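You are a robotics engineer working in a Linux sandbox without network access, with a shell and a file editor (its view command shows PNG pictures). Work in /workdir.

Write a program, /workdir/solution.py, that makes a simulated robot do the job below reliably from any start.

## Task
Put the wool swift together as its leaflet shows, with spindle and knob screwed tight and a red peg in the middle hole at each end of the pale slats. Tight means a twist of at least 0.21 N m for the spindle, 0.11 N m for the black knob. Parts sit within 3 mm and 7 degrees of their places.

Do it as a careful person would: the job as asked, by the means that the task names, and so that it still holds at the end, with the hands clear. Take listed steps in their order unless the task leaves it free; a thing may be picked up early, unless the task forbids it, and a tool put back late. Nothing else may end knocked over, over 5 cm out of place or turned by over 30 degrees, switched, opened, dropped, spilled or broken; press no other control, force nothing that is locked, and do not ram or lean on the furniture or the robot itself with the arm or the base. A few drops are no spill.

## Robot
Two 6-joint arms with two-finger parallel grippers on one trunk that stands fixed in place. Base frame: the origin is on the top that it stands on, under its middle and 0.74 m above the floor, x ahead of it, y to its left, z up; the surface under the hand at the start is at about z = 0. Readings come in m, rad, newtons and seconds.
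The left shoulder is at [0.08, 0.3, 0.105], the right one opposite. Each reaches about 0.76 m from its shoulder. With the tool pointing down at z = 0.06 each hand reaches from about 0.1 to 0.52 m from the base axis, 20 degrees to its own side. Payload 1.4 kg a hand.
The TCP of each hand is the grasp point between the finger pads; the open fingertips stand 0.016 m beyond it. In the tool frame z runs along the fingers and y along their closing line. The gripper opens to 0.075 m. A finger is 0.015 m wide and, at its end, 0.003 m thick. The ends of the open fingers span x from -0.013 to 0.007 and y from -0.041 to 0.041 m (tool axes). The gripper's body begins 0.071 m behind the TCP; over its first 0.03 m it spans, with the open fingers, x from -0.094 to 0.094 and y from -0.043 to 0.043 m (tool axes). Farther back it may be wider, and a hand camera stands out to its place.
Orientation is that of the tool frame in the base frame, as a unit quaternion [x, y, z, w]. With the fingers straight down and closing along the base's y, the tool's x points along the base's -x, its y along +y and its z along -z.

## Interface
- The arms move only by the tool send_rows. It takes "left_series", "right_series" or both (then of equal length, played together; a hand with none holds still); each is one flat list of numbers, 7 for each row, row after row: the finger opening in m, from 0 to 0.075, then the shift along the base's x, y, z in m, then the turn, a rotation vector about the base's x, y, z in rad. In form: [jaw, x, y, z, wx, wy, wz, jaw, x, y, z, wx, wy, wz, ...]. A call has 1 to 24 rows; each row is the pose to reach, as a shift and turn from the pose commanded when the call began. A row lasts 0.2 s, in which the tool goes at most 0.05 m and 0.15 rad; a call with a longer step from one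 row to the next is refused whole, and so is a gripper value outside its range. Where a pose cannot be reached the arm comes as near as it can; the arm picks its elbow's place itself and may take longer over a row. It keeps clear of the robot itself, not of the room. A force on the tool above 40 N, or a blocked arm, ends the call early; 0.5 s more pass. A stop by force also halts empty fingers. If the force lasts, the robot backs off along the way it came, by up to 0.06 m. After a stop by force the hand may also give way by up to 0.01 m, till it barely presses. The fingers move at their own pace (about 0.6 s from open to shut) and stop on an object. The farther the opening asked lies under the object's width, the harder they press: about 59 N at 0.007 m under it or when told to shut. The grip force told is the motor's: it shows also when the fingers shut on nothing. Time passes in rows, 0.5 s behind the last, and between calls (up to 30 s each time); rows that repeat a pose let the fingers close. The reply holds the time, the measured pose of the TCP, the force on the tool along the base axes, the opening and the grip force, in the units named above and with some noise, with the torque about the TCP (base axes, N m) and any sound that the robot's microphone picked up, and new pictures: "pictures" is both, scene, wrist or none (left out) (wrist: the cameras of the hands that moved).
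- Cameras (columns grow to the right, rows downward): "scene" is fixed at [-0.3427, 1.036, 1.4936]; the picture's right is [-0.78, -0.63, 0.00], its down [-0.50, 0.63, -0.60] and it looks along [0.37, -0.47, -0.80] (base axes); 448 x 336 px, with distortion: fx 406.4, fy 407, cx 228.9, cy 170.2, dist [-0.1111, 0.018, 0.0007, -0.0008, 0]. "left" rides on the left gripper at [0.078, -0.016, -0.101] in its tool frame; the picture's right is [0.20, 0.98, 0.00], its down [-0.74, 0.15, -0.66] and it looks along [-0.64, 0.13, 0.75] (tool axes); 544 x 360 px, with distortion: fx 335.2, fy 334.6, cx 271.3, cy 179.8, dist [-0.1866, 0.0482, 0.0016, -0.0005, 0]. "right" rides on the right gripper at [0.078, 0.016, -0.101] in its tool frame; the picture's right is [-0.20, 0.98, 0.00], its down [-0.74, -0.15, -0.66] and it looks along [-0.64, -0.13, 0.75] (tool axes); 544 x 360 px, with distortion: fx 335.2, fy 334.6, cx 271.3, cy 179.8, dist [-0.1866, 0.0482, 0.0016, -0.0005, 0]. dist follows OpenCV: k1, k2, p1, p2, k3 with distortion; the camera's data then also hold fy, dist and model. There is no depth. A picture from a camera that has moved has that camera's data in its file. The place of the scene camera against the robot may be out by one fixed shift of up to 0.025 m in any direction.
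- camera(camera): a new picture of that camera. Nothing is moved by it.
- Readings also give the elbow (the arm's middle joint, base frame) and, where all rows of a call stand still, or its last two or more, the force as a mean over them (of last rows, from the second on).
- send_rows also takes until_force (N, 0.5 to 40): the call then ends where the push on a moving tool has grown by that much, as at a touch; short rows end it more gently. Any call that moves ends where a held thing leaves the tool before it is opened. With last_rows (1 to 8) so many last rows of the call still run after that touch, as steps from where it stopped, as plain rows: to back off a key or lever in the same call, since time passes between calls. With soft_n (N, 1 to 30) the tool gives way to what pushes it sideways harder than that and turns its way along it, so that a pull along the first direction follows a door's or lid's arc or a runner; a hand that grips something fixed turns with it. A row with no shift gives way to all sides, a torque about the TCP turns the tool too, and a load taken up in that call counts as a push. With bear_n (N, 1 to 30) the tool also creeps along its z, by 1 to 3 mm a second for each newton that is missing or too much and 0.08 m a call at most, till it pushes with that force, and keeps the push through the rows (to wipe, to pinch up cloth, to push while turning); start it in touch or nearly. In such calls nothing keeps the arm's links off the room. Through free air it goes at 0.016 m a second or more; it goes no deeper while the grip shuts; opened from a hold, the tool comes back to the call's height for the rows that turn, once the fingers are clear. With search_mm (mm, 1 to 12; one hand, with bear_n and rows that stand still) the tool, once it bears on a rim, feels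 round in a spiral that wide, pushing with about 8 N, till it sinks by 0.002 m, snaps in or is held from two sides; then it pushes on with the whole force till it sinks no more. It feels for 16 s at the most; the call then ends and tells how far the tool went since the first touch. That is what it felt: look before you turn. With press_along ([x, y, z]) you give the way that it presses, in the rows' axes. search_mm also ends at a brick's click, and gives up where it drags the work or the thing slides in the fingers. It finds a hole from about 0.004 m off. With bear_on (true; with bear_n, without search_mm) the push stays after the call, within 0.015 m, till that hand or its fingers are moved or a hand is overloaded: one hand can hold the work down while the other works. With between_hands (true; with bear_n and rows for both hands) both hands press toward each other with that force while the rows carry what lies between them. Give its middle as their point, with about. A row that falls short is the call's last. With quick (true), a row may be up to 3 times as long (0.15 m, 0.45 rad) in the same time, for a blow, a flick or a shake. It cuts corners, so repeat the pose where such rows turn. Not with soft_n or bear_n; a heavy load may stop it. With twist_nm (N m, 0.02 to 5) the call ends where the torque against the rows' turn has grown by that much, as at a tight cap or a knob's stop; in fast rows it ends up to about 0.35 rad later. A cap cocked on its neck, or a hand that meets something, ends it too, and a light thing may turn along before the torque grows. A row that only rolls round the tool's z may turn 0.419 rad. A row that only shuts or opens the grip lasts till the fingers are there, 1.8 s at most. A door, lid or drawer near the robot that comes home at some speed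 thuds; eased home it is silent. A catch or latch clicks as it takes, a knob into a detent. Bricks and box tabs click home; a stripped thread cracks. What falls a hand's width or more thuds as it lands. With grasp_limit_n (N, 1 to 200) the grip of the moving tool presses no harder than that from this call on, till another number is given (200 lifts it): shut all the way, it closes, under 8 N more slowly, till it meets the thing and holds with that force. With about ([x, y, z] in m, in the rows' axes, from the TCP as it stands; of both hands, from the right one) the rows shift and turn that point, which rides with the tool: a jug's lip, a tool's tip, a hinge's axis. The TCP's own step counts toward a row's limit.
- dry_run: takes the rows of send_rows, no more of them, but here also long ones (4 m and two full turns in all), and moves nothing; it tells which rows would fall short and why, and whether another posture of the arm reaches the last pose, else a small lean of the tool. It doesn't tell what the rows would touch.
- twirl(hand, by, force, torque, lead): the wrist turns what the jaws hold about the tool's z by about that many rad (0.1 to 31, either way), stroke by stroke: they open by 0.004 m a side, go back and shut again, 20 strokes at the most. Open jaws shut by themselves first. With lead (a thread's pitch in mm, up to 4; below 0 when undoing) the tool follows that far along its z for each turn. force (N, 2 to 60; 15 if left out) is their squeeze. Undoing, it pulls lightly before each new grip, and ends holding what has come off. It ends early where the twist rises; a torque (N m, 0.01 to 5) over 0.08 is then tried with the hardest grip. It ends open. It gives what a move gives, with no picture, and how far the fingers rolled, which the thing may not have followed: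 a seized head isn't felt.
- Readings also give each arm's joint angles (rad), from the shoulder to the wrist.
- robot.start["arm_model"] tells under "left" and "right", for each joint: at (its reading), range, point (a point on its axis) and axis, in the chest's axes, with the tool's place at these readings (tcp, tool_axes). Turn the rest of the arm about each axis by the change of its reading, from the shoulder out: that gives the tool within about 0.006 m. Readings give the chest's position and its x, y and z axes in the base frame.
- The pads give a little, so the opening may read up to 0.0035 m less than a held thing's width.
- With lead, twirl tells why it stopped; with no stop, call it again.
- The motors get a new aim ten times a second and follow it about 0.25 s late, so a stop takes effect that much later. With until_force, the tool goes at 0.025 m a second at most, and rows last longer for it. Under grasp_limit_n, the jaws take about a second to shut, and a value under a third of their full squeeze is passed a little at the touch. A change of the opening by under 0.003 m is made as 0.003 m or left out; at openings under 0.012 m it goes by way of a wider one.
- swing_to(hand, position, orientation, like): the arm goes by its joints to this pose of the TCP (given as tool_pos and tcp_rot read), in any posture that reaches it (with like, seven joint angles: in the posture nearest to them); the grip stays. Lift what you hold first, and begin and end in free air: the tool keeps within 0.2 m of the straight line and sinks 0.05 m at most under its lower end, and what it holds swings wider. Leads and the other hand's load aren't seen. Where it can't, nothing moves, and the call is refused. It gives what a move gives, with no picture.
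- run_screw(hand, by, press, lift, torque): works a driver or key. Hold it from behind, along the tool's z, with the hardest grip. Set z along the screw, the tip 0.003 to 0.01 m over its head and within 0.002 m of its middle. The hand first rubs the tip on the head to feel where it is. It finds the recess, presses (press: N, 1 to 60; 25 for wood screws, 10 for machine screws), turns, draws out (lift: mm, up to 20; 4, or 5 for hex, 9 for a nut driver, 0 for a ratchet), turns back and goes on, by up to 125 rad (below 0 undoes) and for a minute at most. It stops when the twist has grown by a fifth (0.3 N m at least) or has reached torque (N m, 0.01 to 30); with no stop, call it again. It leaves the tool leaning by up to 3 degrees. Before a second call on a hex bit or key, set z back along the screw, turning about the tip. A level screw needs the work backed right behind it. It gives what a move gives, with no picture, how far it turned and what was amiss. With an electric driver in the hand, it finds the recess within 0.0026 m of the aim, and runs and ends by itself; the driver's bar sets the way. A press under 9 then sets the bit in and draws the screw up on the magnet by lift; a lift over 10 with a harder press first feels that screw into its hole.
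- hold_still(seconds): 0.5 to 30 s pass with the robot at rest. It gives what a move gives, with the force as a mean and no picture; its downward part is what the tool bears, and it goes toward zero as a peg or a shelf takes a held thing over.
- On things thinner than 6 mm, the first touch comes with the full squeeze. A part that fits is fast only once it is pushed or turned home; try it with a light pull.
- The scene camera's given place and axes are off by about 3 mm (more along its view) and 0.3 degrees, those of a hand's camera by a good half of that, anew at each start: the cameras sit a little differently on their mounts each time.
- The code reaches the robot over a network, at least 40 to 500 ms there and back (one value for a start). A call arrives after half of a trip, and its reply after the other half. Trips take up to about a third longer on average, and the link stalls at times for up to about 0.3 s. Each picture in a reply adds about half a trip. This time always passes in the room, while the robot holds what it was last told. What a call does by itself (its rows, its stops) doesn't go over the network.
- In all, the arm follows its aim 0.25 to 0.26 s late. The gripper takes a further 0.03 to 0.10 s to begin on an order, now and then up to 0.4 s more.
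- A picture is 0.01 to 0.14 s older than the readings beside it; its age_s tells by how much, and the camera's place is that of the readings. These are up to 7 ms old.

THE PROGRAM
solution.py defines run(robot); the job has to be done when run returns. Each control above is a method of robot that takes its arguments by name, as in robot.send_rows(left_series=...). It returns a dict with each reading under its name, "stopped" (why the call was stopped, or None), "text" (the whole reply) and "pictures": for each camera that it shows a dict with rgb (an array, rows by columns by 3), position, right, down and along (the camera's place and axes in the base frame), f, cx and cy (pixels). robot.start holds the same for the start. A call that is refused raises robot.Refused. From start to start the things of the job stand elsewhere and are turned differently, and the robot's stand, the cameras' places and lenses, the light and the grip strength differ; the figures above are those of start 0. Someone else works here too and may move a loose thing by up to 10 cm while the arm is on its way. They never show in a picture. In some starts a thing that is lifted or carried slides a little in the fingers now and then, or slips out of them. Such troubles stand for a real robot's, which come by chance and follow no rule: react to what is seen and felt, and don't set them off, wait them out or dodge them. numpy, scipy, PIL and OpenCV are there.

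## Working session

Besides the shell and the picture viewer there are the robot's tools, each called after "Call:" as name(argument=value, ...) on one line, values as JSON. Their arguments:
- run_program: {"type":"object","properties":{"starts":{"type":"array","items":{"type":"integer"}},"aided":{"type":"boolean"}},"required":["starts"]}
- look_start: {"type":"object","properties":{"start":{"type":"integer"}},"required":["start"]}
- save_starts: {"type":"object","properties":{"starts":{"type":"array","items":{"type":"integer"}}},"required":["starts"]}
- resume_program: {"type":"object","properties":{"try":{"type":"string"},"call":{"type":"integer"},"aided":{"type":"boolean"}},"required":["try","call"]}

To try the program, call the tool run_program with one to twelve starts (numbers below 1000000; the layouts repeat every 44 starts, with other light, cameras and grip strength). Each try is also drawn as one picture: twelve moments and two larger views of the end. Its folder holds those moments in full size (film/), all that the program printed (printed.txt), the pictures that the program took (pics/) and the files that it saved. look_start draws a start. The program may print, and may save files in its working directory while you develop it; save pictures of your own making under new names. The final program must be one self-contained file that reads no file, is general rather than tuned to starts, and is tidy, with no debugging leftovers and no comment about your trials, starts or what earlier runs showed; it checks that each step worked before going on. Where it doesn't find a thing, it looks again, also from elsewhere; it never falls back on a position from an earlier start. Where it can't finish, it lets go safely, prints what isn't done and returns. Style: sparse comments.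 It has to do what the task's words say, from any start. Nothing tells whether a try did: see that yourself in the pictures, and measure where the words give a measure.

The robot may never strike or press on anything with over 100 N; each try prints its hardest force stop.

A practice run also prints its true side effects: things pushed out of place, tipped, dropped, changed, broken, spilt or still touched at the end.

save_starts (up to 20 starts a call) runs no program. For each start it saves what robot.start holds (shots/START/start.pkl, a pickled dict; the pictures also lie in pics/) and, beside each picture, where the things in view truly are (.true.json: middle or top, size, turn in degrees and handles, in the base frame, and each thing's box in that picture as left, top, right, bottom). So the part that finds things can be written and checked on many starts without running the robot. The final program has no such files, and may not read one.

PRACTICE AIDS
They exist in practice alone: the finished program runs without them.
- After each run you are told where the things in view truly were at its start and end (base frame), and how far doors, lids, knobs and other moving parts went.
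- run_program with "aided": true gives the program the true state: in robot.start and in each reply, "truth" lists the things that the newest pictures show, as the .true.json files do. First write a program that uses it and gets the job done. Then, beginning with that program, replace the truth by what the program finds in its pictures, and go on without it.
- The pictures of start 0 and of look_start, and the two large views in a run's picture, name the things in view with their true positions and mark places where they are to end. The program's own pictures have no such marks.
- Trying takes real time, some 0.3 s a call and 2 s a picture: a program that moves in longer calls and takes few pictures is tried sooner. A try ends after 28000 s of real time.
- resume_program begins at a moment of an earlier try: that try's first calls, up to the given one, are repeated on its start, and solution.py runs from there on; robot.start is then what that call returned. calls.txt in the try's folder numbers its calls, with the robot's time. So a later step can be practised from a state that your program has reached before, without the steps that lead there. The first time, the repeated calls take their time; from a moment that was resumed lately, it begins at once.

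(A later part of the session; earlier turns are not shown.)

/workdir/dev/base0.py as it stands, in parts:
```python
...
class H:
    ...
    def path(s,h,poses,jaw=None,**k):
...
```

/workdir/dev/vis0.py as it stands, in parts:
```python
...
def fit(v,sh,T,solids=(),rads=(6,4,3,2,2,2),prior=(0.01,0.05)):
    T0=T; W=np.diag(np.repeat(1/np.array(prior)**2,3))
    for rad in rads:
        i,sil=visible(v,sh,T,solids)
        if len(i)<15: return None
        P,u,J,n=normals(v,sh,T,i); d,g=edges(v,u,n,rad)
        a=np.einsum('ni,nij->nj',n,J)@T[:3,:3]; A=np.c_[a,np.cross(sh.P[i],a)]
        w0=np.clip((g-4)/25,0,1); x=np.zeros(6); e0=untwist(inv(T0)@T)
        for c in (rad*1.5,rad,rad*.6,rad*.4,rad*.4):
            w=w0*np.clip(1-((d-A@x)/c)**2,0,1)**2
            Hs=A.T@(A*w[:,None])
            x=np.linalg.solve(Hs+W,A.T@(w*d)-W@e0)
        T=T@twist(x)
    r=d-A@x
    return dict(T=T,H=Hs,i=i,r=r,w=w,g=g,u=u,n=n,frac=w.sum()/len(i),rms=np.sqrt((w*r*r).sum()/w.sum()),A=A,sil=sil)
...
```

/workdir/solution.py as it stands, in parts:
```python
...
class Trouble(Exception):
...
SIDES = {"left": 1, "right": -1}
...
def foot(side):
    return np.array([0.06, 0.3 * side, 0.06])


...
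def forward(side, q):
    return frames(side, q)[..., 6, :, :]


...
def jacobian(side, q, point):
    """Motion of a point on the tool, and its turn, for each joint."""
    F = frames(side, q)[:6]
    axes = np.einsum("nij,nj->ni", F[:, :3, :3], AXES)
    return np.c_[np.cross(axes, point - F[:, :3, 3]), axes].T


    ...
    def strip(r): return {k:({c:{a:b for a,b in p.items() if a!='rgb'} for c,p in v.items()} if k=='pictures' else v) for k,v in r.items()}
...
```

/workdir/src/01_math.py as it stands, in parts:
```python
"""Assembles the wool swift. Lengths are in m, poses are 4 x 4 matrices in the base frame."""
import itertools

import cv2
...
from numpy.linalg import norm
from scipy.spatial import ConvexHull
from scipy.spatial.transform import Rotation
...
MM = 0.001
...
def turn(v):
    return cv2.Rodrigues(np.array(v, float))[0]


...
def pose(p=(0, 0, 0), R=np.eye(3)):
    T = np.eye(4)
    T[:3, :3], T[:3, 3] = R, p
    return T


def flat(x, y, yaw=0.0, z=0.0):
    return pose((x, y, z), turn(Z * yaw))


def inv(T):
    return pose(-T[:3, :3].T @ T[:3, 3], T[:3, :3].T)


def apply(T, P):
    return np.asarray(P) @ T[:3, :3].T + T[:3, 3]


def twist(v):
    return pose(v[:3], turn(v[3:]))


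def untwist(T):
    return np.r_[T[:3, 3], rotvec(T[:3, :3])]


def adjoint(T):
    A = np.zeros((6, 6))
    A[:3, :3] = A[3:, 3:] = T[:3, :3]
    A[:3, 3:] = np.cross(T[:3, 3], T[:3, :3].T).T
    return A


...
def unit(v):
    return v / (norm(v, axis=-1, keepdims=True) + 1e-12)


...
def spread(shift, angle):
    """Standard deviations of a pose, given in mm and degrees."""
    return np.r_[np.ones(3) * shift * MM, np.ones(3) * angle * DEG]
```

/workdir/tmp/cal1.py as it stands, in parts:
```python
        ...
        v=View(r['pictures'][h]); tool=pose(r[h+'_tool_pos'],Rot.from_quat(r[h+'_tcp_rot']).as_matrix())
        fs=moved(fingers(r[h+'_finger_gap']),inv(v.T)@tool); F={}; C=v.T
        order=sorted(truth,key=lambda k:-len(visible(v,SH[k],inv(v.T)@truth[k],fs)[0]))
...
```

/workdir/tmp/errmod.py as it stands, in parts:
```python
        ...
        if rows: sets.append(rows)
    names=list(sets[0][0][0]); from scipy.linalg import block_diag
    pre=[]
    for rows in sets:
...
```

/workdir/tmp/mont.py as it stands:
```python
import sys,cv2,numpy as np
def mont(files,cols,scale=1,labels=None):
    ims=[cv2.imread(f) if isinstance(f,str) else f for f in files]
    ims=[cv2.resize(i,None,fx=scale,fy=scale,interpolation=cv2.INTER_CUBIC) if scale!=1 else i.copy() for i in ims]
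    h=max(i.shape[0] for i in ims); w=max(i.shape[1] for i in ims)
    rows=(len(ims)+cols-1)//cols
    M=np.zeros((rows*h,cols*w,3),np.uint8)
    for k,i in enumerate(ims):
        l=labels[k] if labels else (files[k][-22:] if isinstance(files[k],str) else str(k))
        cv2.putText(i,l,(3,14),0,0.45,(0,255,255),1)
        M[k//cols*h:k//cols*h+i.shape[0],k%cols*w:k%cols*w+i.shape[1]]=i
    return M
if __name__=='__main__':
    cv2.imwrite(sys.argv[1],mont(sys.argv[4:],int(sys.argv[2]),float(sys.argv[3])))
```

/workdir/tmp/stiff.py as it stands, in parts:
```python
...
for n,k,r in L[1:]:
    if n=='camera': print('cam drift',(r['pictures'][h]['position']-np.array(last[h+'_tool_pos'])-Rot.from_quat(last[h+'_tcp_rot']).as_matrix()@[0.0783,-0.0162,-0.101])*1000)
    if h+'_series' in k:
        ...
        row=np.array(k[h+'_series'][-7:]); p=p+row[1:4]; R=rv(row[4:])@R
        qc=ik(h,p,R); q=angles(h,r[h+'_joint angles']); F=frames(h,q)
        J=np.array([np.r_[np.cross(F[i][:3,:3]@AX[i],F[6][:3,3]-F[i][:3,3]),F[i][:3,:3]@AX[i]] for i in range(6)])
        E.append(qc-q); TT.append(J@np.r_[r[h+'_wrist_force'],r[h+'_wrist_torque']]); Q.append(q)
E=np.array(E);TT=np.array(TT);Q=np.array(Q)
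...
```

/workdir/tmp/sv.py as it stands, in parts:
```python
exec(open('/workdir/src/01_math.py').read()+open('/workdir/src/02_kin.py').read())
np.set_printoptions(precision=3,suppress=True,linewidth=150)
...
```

View /workdir/tmp/a.png

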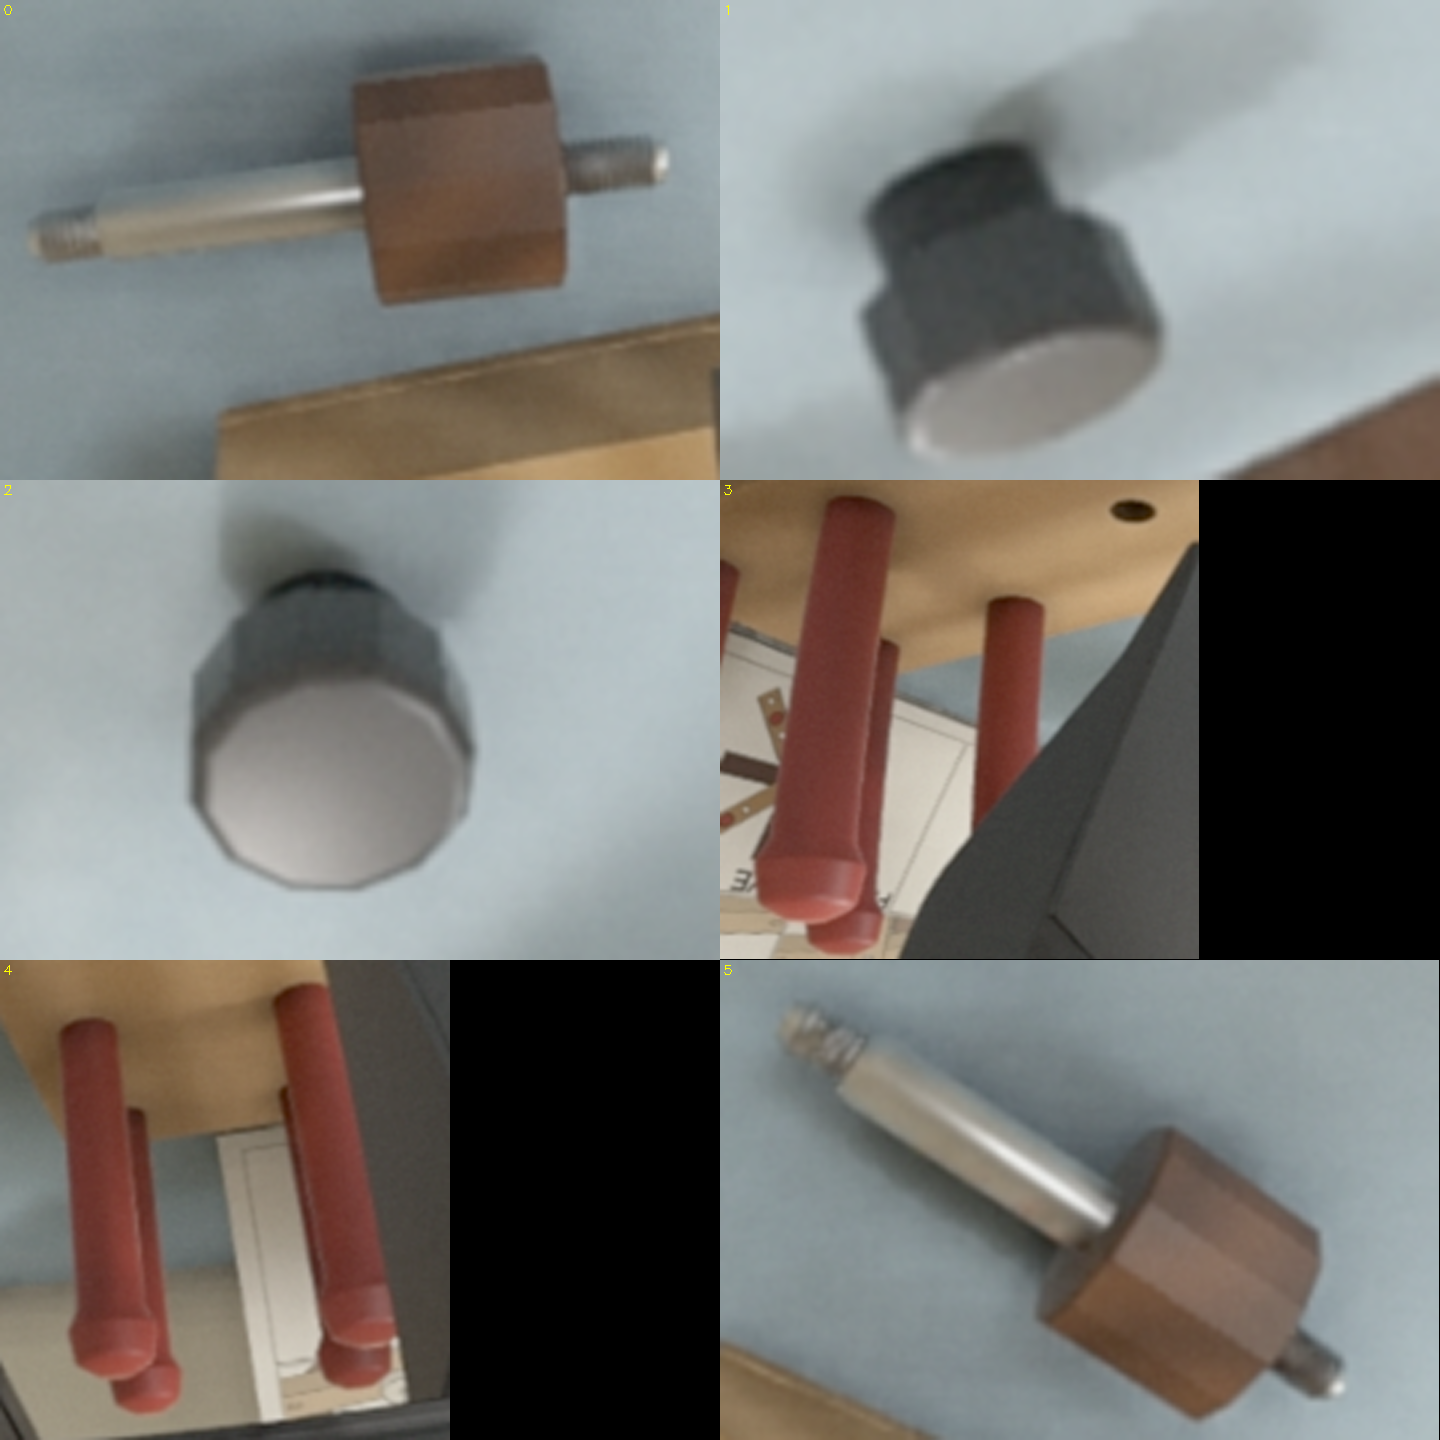

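```bash
cd /workdir && cat > src/03_shapes.py <<'E'
# ---------------------------------------------------------------- shapes (given in mm)

AROUND = np.array([turn(Z * a) @ X for a in np.arange(12) * np.pi / 6])


class Shape:
    """Edges to look for, and a bulk of rounded boxes: middle, half size, corner radius."""

    def __init__(self, colour, boxes):
        self.colour, self.boxes = colour, np.array(boxes, float).reshape(-1, 7) * MM
        # An edge sample: point, tangent, both face normals, sharp, in the part's colour, faceted.
        self.edges, self.flanks = np.zeros((0, 15)), np.zeros((0, 6))
        self.rests = [np.eye(4)]
        self.solids, balls = np.zeros((len(self.boxes), 14, 4)), [np.zeros((0, 4))]
        for planes, (middle, half, (r,)) in zip(self.solids, (np.split(b, [3, 6]) for b in self.boxes)):
            planes[:, :3] = np.vstack([AROUND, Z, -Z])
            reach = np.r_[abs(AROUND) @ (half - r) + 0.966 * r, half[2], half[2]]
            planes[:, 3] = -reach - planes[:, :3] @ middle
            size = half.min()
            if r > size:
                grid = np.vstack([AROUND * (r - size), (0, 0, 0)])
            else:
                grid = np.array(list(itertools.product(*(
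                    np.linspace(size - h, h - size, min(1 + int(1.5 * (h - size) / size + 0.9), 15))
                    for h in half))))
            balls.append(np.c_[grid + middle, np.full(len(grid), size)])
        self.balls = np.vstack(balls)

    def add(self, *columns):
        n = len(columns[0])
        rows = np.hstack([np.broadcast_to(c, (n, 3)) for c in columns])
        self.edges = np.vstack([self.edges, rows * np.r_[MM, MM, MM, np.ones(12)]])

    def line(self, a, b, n1, n2, step=3):
        n = max(1, round(norm(b - a) / step))
        self.add(a + np.outer((np.arange(n) + 0.5) / n, b - a), unit(b - a), n1, n2, (1, 1, 0))

    def ring(self, x, y, z, r, n1, n2, flags=(1, 1, 0)):
        a = np.linspace(0, 2 * np.pi, max(16, int(3 * r)), endpoint=False)
        out = np.c_[np.cos(a), np.sin(a), 0 * a]
        self.add(out * r + (x, y, z), np.cross(Z, out), out * n1[0] + Z * n1[1],
                 out * n2[0] + Z * n2[1], flags)

    def hole(self, x, y, z, r, up=1):
        self.ring(x, y, z, r, (0, up), (0, up))

    def prism(self, section, half_width, step=3):
        """The edges of an outline in x and z, counterclockwise, drawn out along y."""
        corners = np.array([(x, 0, z) for x, z in section], float)
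        sides = np.roll(corners, -1, 0) - corners
        normals = unit(np.cross(Y, sides))
        for i, (a, side) in enumerate(zip(corners, sides)):
            for y in (-Y, Y):
                self.line(a + y * half_width, a + side + y * half_width, normals[i], y, step)
            if side @ normals[i - 1] < 0:
                self.line(a - Y * half_width, a + Y * half_width, normals[i - 1], normals[i], step)
        return self

    def outline(self, eye):
        """The edge samples that face the eye, and which of them lie on the silhouette."""
        rows = [self.edges]
        r, z, nr, nz, tinted, faceted = self.flanks.T
        c = (nr * r - nz * (eye[2] - z)) / (nr * np.hypot(*eye[:2]) + 1e-12)
        for way in (-1, 1):
            a = np.arctan2(eye[1], eye[0]) + way * np.arccos(np.clip(c, -1, 1))
            out = np.c_[np.cos(a), np.sin(a), 0 * a]
            normal = out * nr[:, None] + np.outer(nz, Z)
            rows.append(np.c_[out * r[:, None] + np.outer(z, Z), np.outer(nr, Z) - out * nz[:, None],
                              normal, normal, 0 * a, tinted, faceted][abs(c) < 0.95])
        E = np.vstack(rows)
        sight = unit(eye - E[:, :3])
        a, b = (sight * E[:, 6:9]).sum(1), (sight * E[:, 9:12]).sum(1)
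        rim = (a * b < 0) | (np.arange(len(E)) >= len(self.edges))
        keep = np.where(E[:, 12] > 0, np.maximum(a, b) > 0.08, rim)
        return E[keep], rim[keep]


def slat(colour, length, notch_up, bore, holes=()):
    h, n = length / 2, 17.6
    low = 0 if notch_up else 9
    shape = Shape(colour, [(s * (h + n) / 2, 0, 9, (h - n) / 2, 17, 9, 0) for s in (-1, 1)]
                  + [(0, 0, low + 4.5, n, 17, 4.5, 0)])
    section = [(-h, 0), (h, 0), (h, 18), (n, 18), (n, 9), (-n, 9), (-n, 18), (-h, 18)]
    shape.prism(section if notch_up else [(x, 18 - z) for x, z in section[::-1]], 17)
    shape.hole(0, 0, low + 9, bore / 2)
    for x in holes:
        shape.hole(x, 0, 18, 5.5)
        shape.hole(-x, 0, 18, 5.5)
    return shape


def turned(colour, profile, barrels, steel=0, faceted=99):
    """A round part from its profile (radius, height) and barrels (radius, bottom, top)."""
    shape = Shape(colour, [(0, 0, (a + b) / 2, r, r, (b - a) / 2, r) for r, a, b in barrels])
    points = np.array(profile, float)
    steps = np.diff(points, axis=0)
    normals = unit(steps[:, ::-1] * (1, -1))
    for i in range(1, len(steps)):
        r, z = points[i]
        flags = (r > steel, r > faceted)
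        if steps[i] @ normals[i - 1] < 0:
            shape.ring(0, 0, z, r, normals[i - 1], normals[i], (normals[i] @ normals[i - 1] < 0.5, *flags))
        n = round(steps[i, 1] / 2)
        rows = [(*(points[i] + steps[i] * (k + 0.5) / n) * MM, *normals[i], *flags) for k in range(n)]
        shape.flanks = np.vstack([shape.flanks] + rows)
    return shape


def fingers(gap):
    """The edges of the fingers that their own camera sees."""
    shape = Shape("black", [])
    for s in (-1, 1):
        outer = np.array([(6.5, s * (gap / MM / 2 + t), z) for t, z in FINGER_FLANK])
        back = np.array([(x, s * gap / MM / 2, z) for x, z in FINGER_BACK])
        for a, b in zip(outer, outer[1:]):
            shape.line(a, b, X, Y * s, 1.5)
        for a, b in zip(back, back[1:]):
            shape.line(a, b, -Y * s, -X, 1.5)
    return shape


def hand_solids(gap):
    """What the gripper hides from its own camera."""
    tip = [(7, 0, 17), (-3, 0, 17), (7, 3.5, 17)]
    neck = [(7, 7.5, -11), (-29, 0, -11), (7, 0, -11), (-29, 5, -11)]
    root = [(7, 24, -45), (7, 25, -70), (7, 0, -70), (-65, 0, -62), (-65, 15, -62), (-65, 0, -70)]
    lumps = [(np.array(lump) * MM + Y * (gap / 2 - 0.0005)) * (1, s, 1)
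             for s in (-1, 1) for lump in (tip + neck, neck + root)]
    lumps.append(np.array(list(itertools.product((-90, 8), (-65, 65), (-61, -90)))) * MM)
    return np.array([np.resize(np.unique(ConvexHull(lump).equations.round(6), axis=0), (14, 4))
                     for lump in lumps])


FINGER_FLANK = [(2.0, 15), (6.0, -11), (22.5, -50)]
FINGER_BACK = [(-1, 15), (-14, 0), (-28, -13), (-45, -36)]

BASE = slat("dark", 280, True, 8.3)
CROSS = slat("dark", 280, False, 10)
LOWER = slat("pale", 340, True, 11, (95, 125, 155))
UPPER = slat("pale", 340, False, 11, (95, 125, 155))
SPINDLE = turned("dark", [(0, 0), (2.8, 0), (4, 1.2), (4, 15), (16.3, 15), (16.3, 41), (5, 41), (5, 78),
                          (4, 78), (4, 86.8), (2.8, 88), (0, 88)],
                 [(4, 0, 15), (16.3, 15, 41), (5, 41, 78), (4, 78, 88)], steel=6, faceted=15)
DISC = turned("white", [(0, 0), (20, 0), (20, 9), (0, 9)], [(20, 0, 9)])
DISC.hole(0, 0, 9, 5.5)
KNOB = turned("black", [(0, 0), (11, 0), (11, 10), (16.3, 10), (16.3, 26.5), (14.8, 28), (0, 28)],
              [(11, 0, 10), (16.3, 10, 28)], faceted=14)
PEG = turned("red", [(0, 0), (4, 0), (5, 1), (5, 16), (9, 16), (9, 96), (11, 101), (11, 106), (7, 110), (0, 110)],
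             [(5, 0, 16), (9, 16, 98), (11, 98, 110)])
BLOCK = Shape("pale", [(0, 0, 13, 80, 52, 13, 0)]).prism([(-80, 0), (80, 0), (80, 26), (-80, 26)], 52)
BLOCK_PEGS = [flat(x * MM, y * MM, 0, 10 * MM) for x in (1.5, 58.5) for y in (-30, 30)]
BLOCK.hole(-56, 0, 26, 5)
E
cat > src/04_vision.py <<'E'
# ---------------------------------------------------------------- pictures

def ramp(x, zero, one):
    return np.clip((x - zero) / (one - zero), 0, 1)


def hidden(solids, P, slack=0.0):
    """Which points lie behind one of the convex solids, all in camera axes."""
    if not len(solids) or not len(P):
        return np.zeros(len(P), bool)
    rate = (solids[..., :3] @ P.T).astype(np.float32)
    t = -solids[..., 3:].astype(np.float32) / np.where(abs(rate) < 1e-9, 1e-9, rate)
    enter, leave = np.where(rate < 0, t, 0).max(1), np.where(rate < 0, 1, t).min(1)
    return ((np.minimum(leave, 1) - np.maximum(enter, 0)) * norm(P, axis=1) > slack).any(0)


def lookup(image, u, mode=cv2.INTER_LINEAR):
    u = u.astype(np.float32)
    return cv2.remap(image, u[..., 0], u[..., 1], mode, borderMode=cv2.BORDER_REPLICATE)


class View:
    """A picture with its lens, its edges by direction, and its colours as judged against the table."""

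    def __init__(self, picture):
        self.rgb = picture["rgb"]
        self.f = np.array([picture["f"], picture.get("fy", picture["f"])])
        self.c = np.array([picture["cx"], picture["cy"]])
        self.k = np.array(picture.get("dist", np.zeros(5)), float)
        self.size = np.array(self.rgb.shape[1::-1])
        axes = np.array([picture["right"], picture["down"], picture["along"]]).T
        self.given = pose(picture["position"], Rotation.from_matrix(axes).as_matrix())

    def pixels(self, P):
        z = np.maximum(P[..., 2], 1e-4)
        x, y, k = P[..., 0] / z, P[..., 1] / z, self.k
        r = np.minimum(x * x + y * y, 3)
        g = 1 + r * (k[0] + r * (k[1] + r * k[4]))
        return np.stack([x * g + 2 * k[2] * x * y + k[3] * (r + 2 * x * x),
                         y * g + k[2] * (r + 2 * y * y) + 2 * k[3] * x * y], -1) * self.f + self.c

    def rays(self, u):
        K = np.array([(self.f[0], 0, self.c[0]), (0, self.f[1], self.c[1]), (0, 0, 1)])
        flat_rays = cv2.undistortPoints(np.array(u, float).reshape(-1, 1, 2), K, self.k)[:, 0]
        return np.c_[flat_rays, np.ones(len(flat_rays))]

    def shows(self, P, margin=3):
        u = self.pixels(P)
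        return (P[..., 2] > 0.03) & ((u > margin) & (u < self.size - 1 - margin)).all(-1)

    def develop(self, camera, solids):
        """Works out edges and colours; the bluest of what lies on the table's plane is the table."""
        L = np.log(cv2.GaussianBlur(self.rgb, (0, 0), 0.8).astype(np.float32) + 8)
        L = L @ np.array([(1, -0.5, 1 / 3), (0, 1, 1 / 3), (-1, -0.5, 1 / 3)], np.float32)
        u = np.mgrid[6:self.size[0]:12, 6:self.size[1]:12].reshape(2, -1).T
        rays = self.rays(u)
        P = rays * (camera[2, 3] / np.maximum(-rays @ camera[2, :3], 1e-3))[:, None]
        spot = apply(camera, P)
        clear = (abs(spot[:, 0] - 0.28) < 0.33) & (abs(spot[:, 1]) < 0.65) & ~hidden(solids, P)
        tones = L[u[:, 1], u[:, 0]][clear if clear.sum() > 30 else slice(None)]
        tones = tones[tones[:, 2] >= np.percentile(tones[:, 2], 15)]
        table = np.median(tones[tones[:, 0] <= np.percentile(tones[:, 0], 60)], 0)
        self.tones = L - table
        self.image = self.rgb.astype(np.float32) * (140 / np.exp(table[2]))
        self.colours = {}
        smooth = cv2.GaussianBlur(self.image, (0, 0), 1.2)
        gx, gy = cv2.Sobel(smooth, -1, 1, 0) / 8, cv2.Sobel(smooth, -1, 0, 1) / 8
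        xx, xy, yy = (cv2.transform(g, np.ones((1, 3))) for g in (gx * gx, gx * gy, gy * gy))
        maps = []
        for a in np.arange(8) * np.pi / 8:
            along = np.maximum(xx * np.cos(a) ** 2 + xy * np.sin(2 * a) + yy * np.sin(a) ** 2, 0)
            excess = np.sqrt(along) - np.sqrt(np.maximum(xx + yy - along, 0))
            maps.append(cv2.GaussianBlur(ramp(excess, 1, 9).astype(np.float32), (0, 0), 1.3))
        self.directed = (np.array(maps) * 255).astype(np.uint8)

    def colour(self, name):
        if name not in self.colours:
            warm, green, light = cv2.split(self.tones)
            self.colours[name] = {
                "table": lambda: ramp(abs(warm), 0.4, 0.25) * ramp(abs(green), 0.12, 0.07) * ramp(light, -1.1, -0.8),
                "pale": lambda: ramp(warm, 0.45, 0.7) * ramp(green, -0.2, -0.1) * ramp(light, -1.2, -0.8),
                "dark": lambda: ramp(warm, 0.35, 0.6) * ramp(green, 0.05, -0.03) * ramp(green, -0.4, -0.28)
                * ramp(light, 0.0, -0.25),
                "red": lambda: ramp(warm, 0.5, 0.8) * ramp(green, -0.22, -0.35),
                "white": lambda: ramp(warm, 0.05, 0.18) * ramp(warm, 0.75, 0.55) * ramp(light, -0.3, 0.0),
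                "black": lambda: ramp(warm, 0.75, 0.55) * ramp(light, -0.3, -0.6),
            }[name]()
        return self.colours[name]

    def nearest_edges(self, u, n, reach):
        """Offset and strength of the clearest edge across each point, along its normal n."""
        s = np.arange(-reach - 1, reach + 1.1, 0.5)
        along = u[:, None] + n[:, None] * s[:, None]
        profile = sum(lookup(self.image, along + n[:, None, ::-1] * (o, -o), cv2.INTER_CUBIC)
                      for o in (-1, 0, 1)) / 3
        g, s = norm(profile[:, 2:] - profile[:, :-2], axis=2), s[2:-2]
        peak = g[:, 1:-1] * ((g[:, 1:-1] >= g[:, :-2]) & (g[:, 1:-1] > g[:, 2:]))
        k = np.argmax(np.minimum(peak, 40 + 0.1 * peak) * np.exp(-0.7 * (s / reach) ** 2), 1)
        i = np.arange(len(u))
        a, b, c = g[i, k], g[i, k + 1], g[i, k + 2]
        return s[k] + np.clip(0.25 * (a - c) / np.minimum(a - 2 * b + c, -1e-6), -0.5, 0.5), peak[i, k]


class Sighting:
    """How a shape at the pose T, in camera axes, should look in a view."""

    def __init__(self, view, shape, T, solids):
        self.view, self.shape, self.solids = view, shape, solids
        self.place(T)

    def place(self, T):
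        E, rim = self.shape.outline(inv(T)[:3, 3])
        keep = np.flatnonzero(self.view.shows(apply(T, E[:, :3])))
        P = apply(T, E[keep, :3])
        keep = keep[~hidden(self.shape.solids @ inv(T), P, 0.001) & ~hidden(self.solids, P, 0.0005)]
        self.share, self.count = len(keep) / max(len(E), 1), len(keep)
        self.E, self.rim = E[keep], rim[keep]
        self.project(T)

    def project(self, T):
        self.T, E = T, self.E
        P = apply(T, E[:, :3])
        self.u = self.view.pixels(P)
        J = np.stack([(self.view.pixels(P + T[:3, i] * 1e-6) - self.u) * 1e6 for i in range(3)], -1)
        self.J = np.concatenate([J, np.cross(E[:, None, :3], J)], -1)
        n = unit(np.einsum("nij,nj->ni", J, E[:, 3:6]))[:, ::-1] * (1, -1)
        outward = np.einsum("ni,nij,nj->n", n, J, E[:, 6:9] + E[:, 9:12])
        self.n = np.where(outward[:, None] < 0, -n, n)

    def search(self, cov, rng):
        """Tries many poses within the covariance and returns the most promising offsets."""
        pick = np.linspace(0, self.count - 1, min(self.count, 120)).astype(int)
        u, n, J, rim = self.u[pick], self.n[pick], self.J[pick], (self.rim * self.E[:, 13])[pick]
        direction = np.round(np.arctan2(n[:, 1], n[:, 0]) / np.pi * 8).astype(int) % 8
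        root, tint = np.linalg.cholesky(cov), self.view.colour(self.shape.colour)
        J = J @ root
        scale = np.sqrt((J ** 2).sum((1, 2)).mean())
        if scale < 1.5:
            return [np.zeros(6)]
        gentle = np.linalg.cholesky(np.linalg.inv(np.eye(6) + np.einsum("nij,nik->jk", J, J) / len(J) / 4))
        z = rng.normal(0, 1.2, (int(np.clip(8 * scale ** 2, 200, 3000)), 6))
        for width in (2, 1.2, 0.7, 0):
            at = u + np.einsum("nij,kj->kni", J, z, optimize=True)
            x, y = np.clip(np.round(at), 0, self.view.size - 1).astype(int).transpose(2, 0, 1)
            contrast = lookup(tint, at - 2 * n) - 0.6 * lookup(tint, at + 3 * n)
            score = self.view.directed[direction, y, x].mean(1) / 255 - 0.006 * (z ** 2).sum(1)
            z = z[np.argsort(-score - 0.4 * contrast @ rim / (rim.sum() + 5))[:30]]
            if width:
                z = np.vstack([z, np.repeat(z, 12, 0) + rng.normal(0, width, (360, 6)) @ gentle.T])
        return [root @ z[0], np.zeros(6)]

    def fit(self, cov, offset):
        """Draws the shape onto the edges near it; blur and facets may swell its outline."""
        T0, stiffness = self.T, np.diag(np.r_[np.zeros(6), 1 / 0.25 ** 2, 1 / 0.0003 ** 2])
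        stiffness[:6, :6] = np.linalg.inv(cov)
        T, swell, self.support = T0 @ twist(offset), np.zeros(2), 0
        for reach in (4, 3, 2, 2):
            self.project(T) if reach != 3 else self.place(T)
            if self.count < 12:
                return self
            d, strength = self.view.nearest_edges(self.u, self.n, reach)
            A = np.einsum("ni,nij->nj", self.n, self.J)
            A = np.c_[A, self.rim, (A[:, :2] * unit(self.E[:, :2])).sum(1) * self.E[:, 14]]
            x, gone = np.r_[np.zeros(6), swell], np.r_[untwist(inv(T0) @ T), 0, 0]
            for cut in (1.5, 1, 0.7, 0.5, 0.5):
                near = np.clip(1 - ((d - A @ x) / (cut * reach)) ** 2, 0, 1) ** 2
                w = ramp(strength, 4, 25) * near
                H = A.T @ (A * w[:, None])
                x = np.linalg.solve(H + stiffness, A.T @ (w * d) - stiffness @ gone)
            T, swell = T @ twist(x[:6]), x[6:]
        self.information = H[:6, :6] - H[:6, 6:] @ np.linalg.solve((H + stiffness)[6:, 6:], H[6:, :6])
        self.hits, self.errors = ramp(strength, 3, 9) * (abs(d - A @ x) < 0.9), d - A @ x
        self.project(T)
        gone = untwist(inv(T0) @ T)
        self.surprise = gone @ stiffness[:6, :6] @ gone
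        rim = self.rim * self.E[:, 13]
        inside = lookup(self.view.colour(self.shape.colour), (self.u - 2 * self.n)[None])[0]
        self.tint = (inside @ rim + 1) / (rim.sum() + 1)
        self.support = np.average(self.hits, weights=1 + self.rim)
        return self


def match(view, shape, T, cov, solids, rng):
    """The best fit of a shape within the covariance of the pose T, or None if it is out of sight."""
    sighting = Sighting(view, shape, T, solids)
    if sighting.count < 16:
        return None
    fits = [copy.copy(sighting).fit(cov, offset) for offset in sighting.search(cov, rng)]
    fits = [fit for fit in fits if fit.support]
    return max(fits, key=lambda fit: fit.support + 0.3 * fit.tint - 0.003 * fit.surprise, default=None)
E
cat > src/05_world.py <<'E'
# ---------------------------------------------------------------- what is where

class Filter:
    """One Kalman filter over the errors of both arms, their cameras and every part."""

    def __init__(self):
        self.P, self.nodes = np.zeros((0, 0)), []

    def enter(self, node, sd):
        node.filter, node.at = self, slice(len(self.P), len(self.P) + len(sd))
        self.P = block_diag(self.P, np.diag(np.square(sd)))
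        self.nodes.append(node)

    def relative(self, node, to):
        """The pose of a node in the axes of another or of the base, and how it depends on the errors."""
        if to is None:
            return node.T, node.gain()
        T = inv(to.T) @ node.T
        return T, node.gain() - adjoint(inv(T)) @ to.gain()

    def covariance(self, node, to):
        G = self.relative(node, to)[1]
        return G @ self.P @ G.T + 1e-12 * np.eye(6)

    def update(self, node, to, found, information):
        """Takes in a fit that has already weighed the prior against its information."""
        G = self.relative(node, to)[1]
        PG, S = self.P @ G.T, self.covariance(node, to)
        for _ in range(2):
            step = PG @ np.linalg.solve(S, untwist(inv(self.relative(node, to)[0]) @ found))
            for other in self.nodes:
                other.shift(step[other.at])
        S = S + np.diag(spread(0.06, 0.04) ** 2)
        self.P = self.P - PG @ np.linalg.solve(np.eye(6) + information @ S, information) @ PG.T
        self.P = (self.P + self.P.T) / 2

    def expect(self, node, to, T, sd):
        """Takes in that a node has the pose T, as far as the deviations sd say."""
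        now, information = self.relative(node, to)[0], np.diag(1 / np.square(sd))
        weight = information + np.linalg.inv(self.covariance(node, to))
        self.update(node, to, now @ twist(np.linalg.solve(weight, information @ untwist(inv(now) @ T))),
                    information)

    def mix(self, rows, G, noise=0.0):
        """Replaces some errors by a mix of the others, plus fresh noise."""
        F = np.eye(len(self.P))
        F[rows] = G
        self.P = F @ self.P @ F.T
        self.P[rows, rows] += noise


class Body:
    """A rigid thing that rests on the table, rides on another thing or is held in a hand."""

    def __init__(self, filter, name, shape=None):
        self.name, self.shape = name, shape
        self.parent, self.local = None, np.eye(4)
        self.known, self.misses, self.sightings = False, 0, 0
        filter.enter(self, np.zeros(6))

    @property
    def T(self):
        return self.local if self.parent is None else self.parent.T @ self.local

    def gain(self):
        G = np.zeros((6, len(self.filter.P)))
        G[:, self.at] = np.eye(6)
        return G if self.parent is None else G + adjoint(inv(self.local)) @ self.parent.gain()

    def shift(self, step):
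        self.local = self.local @ twist(step)

    def attach(self, parent):
        self.local, G = self.filter.relative(self, parent)
        self.parent = parent
        self.filter.mix(self.at, G)

    def noise(self, sd, axes):
        """A covariance along the axes of a frame, as one along this body's own."""
        A = adjoint(pose(R=self.T[:3, :3].T @ axes[:3, :3]))
        return A @ np.diag(np.square(sd)) @ A.T

    def loosen(self, sd, axes=np.eye(4)):
        self.filter.P[self.at, self.at] += self.noise(sd, axes)

    def reset(self, parent, local, sd):
        self.parent, self.local, self.known, self.misses = parent, local, True, 0
        self.filter.mix(self.at, 0, self.noise(sd, np.eye(4) if parent is None else parent.T))

    def rides_on(self, node):
        return self.parent is node or isinstance(self.parent, Body) and self.parent.rides_on(node)


class Arm:
    """An arm whose true posture differs from its readings by errors that the cameras reveal."""

    # The errors: the foot's pose, then for each joint an offset, four waves, give under
    # the hand's weight, backlash, and a wobble that is new after each move.
    WOBBLE = np.array([2.0, 1.2, 1.0, 1.8, 2.4, 4.5]) * MM
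    SPREAD = np.r_[3, 3, 3, 20, 20, 5, np.repeat([22, 2.5, 2.5, 1.6, 1.6, 6, 2], 6), WOBBLE / MM] * MM

    def __init__(self, filter, name):
        self.name, self.side = name, SIDES[name]
        self.errors, self.q, self.play, self.gap = np.zeros(len(self.SPREAD)), None, np.zeros(6), 0.075
        filter.enter(self, self.SPREAD)
        self.camera = Body(filter, name + " camera")

    def read(self, reply):
        j = np.array(reply[self.name + "_joint angles"])
        q = (j[[0, 1, 3, 4, 5, 6]] - np.pi / 2 * np.array([0, 0, 1, 1, 1, 0]))
        q = q * (-self.side, 1, 1, 1, self.side, self.side)
        if self.q is not None:
            self.play = np.clip(self.play + (q - self.q) / 0.004, -1, 1)
            kept, rows = np.exp(-abs(q - self.q) / 0.05), slice(self.at.stop - 6, self.at.stop)
            self.errors[-6:] *= kept
            self.filter.mix(rows, np.eye(len(self.filter.P))[rows] * kept[:, None],
                            np.diag(self.WOBBLE ** 2 * (1 - kept ** 2)))
        self.q, self.gap = q, reply[self.name + "_finger_gap"]
        self.grip, self.force = reply[self.name + "_grasp_force"], np.array(reply[self.name + "_wrist_force"])
        self.shift(0)

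    def terms(self, q):
        weight = -12 * jacobian(self.side, q, apply(forward(self.side, q), (-0.04, 0, -0.13)))[2]
        return np.array([np.ones(6), np.sin(q), np.cos(q), np.sin(2 * q), np.cos(2 * q),
                         weight * (0.2, 0.2, 0.2, 1, 1, 1), self.play, np.ones(6)])

    def bend(self, q):
        return (self.terms(q) * self.errors[6:].reshape(-1, 6)).sum(0)

    def shift(self, step):
        self.errors = self.errors + step
        self.stand = pose(foot(self.side)) @ twist(self.errors[:6]) @ pose(-foot(self.side))
        self.posture = self.q + self.bend(self.q)
        self.T, self.sensitivity = self.stand @ forward(self.side, self.posture), None

    def gain(self):
        if self.sensitivity is None:
            T = forward(self.side, self.posture)
            J = adjoint(pose(R=T[:3, :3].T)) @ jacobian(self.side, self.posture, T[:3, 3])
            self.sensitivity = np.hstack([adjoint(inv(T) @ pose(foot(self.side)))]
                                         + [J * term for term in self.terms(self.q)])
        G = np.zeros((6, len(self.filter.P)))
        G[:, self.at] = self.sensitivity
        return G
E
python3 - <<'E'
import re
p='/workdir/src/01_math.py'
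s=open(p).read()
s=s.replace("import itertools\n","import copy\nimport itertools\n").replace("from scipy.spatial import ConvexHull","from scipy.linalg import block_diag\nfrom scipy.spatial import ConvexHull")
open(p,'w').write(s)
E
cat > mk.py <<'E'
#!/usr/bin/env python3
import glob,sys
parts=[open(f).read().strip('\n') for f in sorted(glob.glob('/workdir/src/*.py'))]
core='\n\n\n'.join(parts)+'\n'
open('/workdir/dev/core.py','w').write(core)
if len(sys.argv)>1:
    extra='' if sys.argv[1]=='final' else ''.join('\n\n'+open(f).read() for f in sys.argv[1:])
    open('/workdir/solution.py','w').write(core+extra)
E
chmod +x mk.py; ./mk.py; cd dev && python3 -c "
import core
for n in 'BASE LOWER SPINDLE DISC KNOB PEG BLOCK'.split():
    s=getattr(core,n); print(n,len(s.edges),len(s.flanks),len(s.balls))
print(core.hand_solids(0.03).shape)
from scipy.spatial import ConvexHull
"
```

```text
BASE 492 0 96
LOWER 668 0 114
SPINDLE 176 44 23
DISC 136 4 13
KNOB 173 14 26
PEG 146 54 22
BLOCK 404 0 54
(5, 14, 4)
```

```bash
cd /workdir && cat > dev/tools.py <<'E'
import sys,glob,json,pickle,time
sys.path[:0]=['/workdir/dev','/workdir/tmp']
from core import *
from mont import mont
np.set_printoptions(precision=3,suppress=True,linewidth=170)
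def load(run):
    """log with rgb put back"""
    L=pickle.load(open(run+'/log.pkl','rb'))
    files={c:sorted(glob.glob(f'{run}/pics/*_{c}.png')) for c in ('left','right','scene')}
    for n,k,r in L:
        for c,p in r.get('pictures',{}).items():
            f=files[c].pop(0); p['file']=f
            if 'rgb' not in p: p['rgb']=cv2.imread(f)[...,::-1].copy()
    return L
def draw(view,fits,scale=2,gamma=0.8):
    im=cv2.resize((255*(np.clip(view.image,0,255)/255)**gamma).astype(np.uint8)[...,::-1].copy(),None,fx=scale,fy=scale,interpolation=cv2.INTER_CUBIC)
    for f in fits:
        if f is None: continue
        for u,w in zip(f.u,getattr(f,'hits',np.zeros(len(f.u)))): cv2.circle(im,tuple(np.round(((u+.5)*scale-.5)*8).astype(int)),5,(0,255,0) if w>.5 else (0,0,255),-1,cv2.LINE_AA,3)
    return im
def qof(r,h):
    s=SIDES[h]; j=np.array(r[h+'_joint angles'])
    return (j[[0,1,3,4,5,6]]-np.pi/2*np.array([0,0,1,1,1,0]))*(-s,1,1,1,s,s)
E
cat > tmp/f1.py <<'E'
import sys; sys.path.insert(0,'/workdir/dev')
from tools import *
for h in SIDES:
    M=[];F=[]
    for d in sorted(glob.glob('/workdir/shots/*')):
        r=pickle.load(open(d+'/start.pkl','rb')); v=View(r['pictures'][h])
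        M.append(untwist(inv(forward(SIDES[h],qof(r,h)))@v.given)); F.append(np.r_[v.f,v.c,v.k[:2],v.size])
    M=np.array(M); print(h,M.mean(0)*1000,M.std(0)*1000); print(np.mean(F,0),np.std(F,0))
import core
for g in (0.003,0.03,0.075):
    tip = [(7, 0, 17), (-3, 0, 17), (7, 3.5, 17)]
    neck = [(7, 7.5, -11), (-29, 0, -11), (7, 0, -11), (-29, 5, -11)]
    root = [(7, 24, -45), (7, 25, -70), (7, 0, -70), (-65, 0, -62), (-65, 15, -62), (-65, 0, -70)]
    print([len(np.unique(ConvexHull(np.array(l)*MM+Y*g/2).equations.round(6),axis=0)) for l in (tip+neck,neck+root)])
E
python3 tmp/f1.py
```

```text
left [  77.547  -16.028 -101.182 -599.542 -488.222 1303.541] [0.399 0.415 0.199 1.309 1.296 1.316]
[335.2   334.6   271.3   179.8    -0.187   0.048 544.    360.   ] [0. 0. 0. 0. 0. 0. 0. 0.]
right [  77.805   16.101 -100.956 -515.236 -632.847 1689.729] [0.444 0.494 0.206 1.438 1.662 1.204]
[335.2   334.6   271.3   179.8    -0.187   0.048 544.    360.   ] [0. 0. 0. 0. 0. 0. 0. 0.]
[7, 10]
[7, 10]
[7, 10]
```

```bash
cd /workdir && cat > tmp/f2.py <<'E'
import sys; sys.path.insert(0,'/workdir/dev')
from tools import *
rng=np.random.default_rng(0)
ims=[]
L=load('/workdir/runs/010_start9')
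for i,h in ((0,'right'),(-2,'right')):
    r=L[i][2]; rr=[x[2] for x in L[:(i%len(L))+1] if 'left_tool_pos' in x[2]][-1]
    v=View(r['pictures'][h]); gap=rr[h+'_finger_gap']
    T=inv(v.given)@forward(SIDES[h],qof(rr,h))
    v.develop(v.given,hand_solids(gap)@inv(T))
    s=Sighting(v,fingers(gap),T,np.zeros((0,14,4)))
    im=draw(v,[s],3,0.6); ims.append(im[250:1080,100:1632])
cv2.imwrite('/workdir/tmp/a.png',np.vstack(ims))
E
python3 tmp/f2.py
```

```text
(no output)
```

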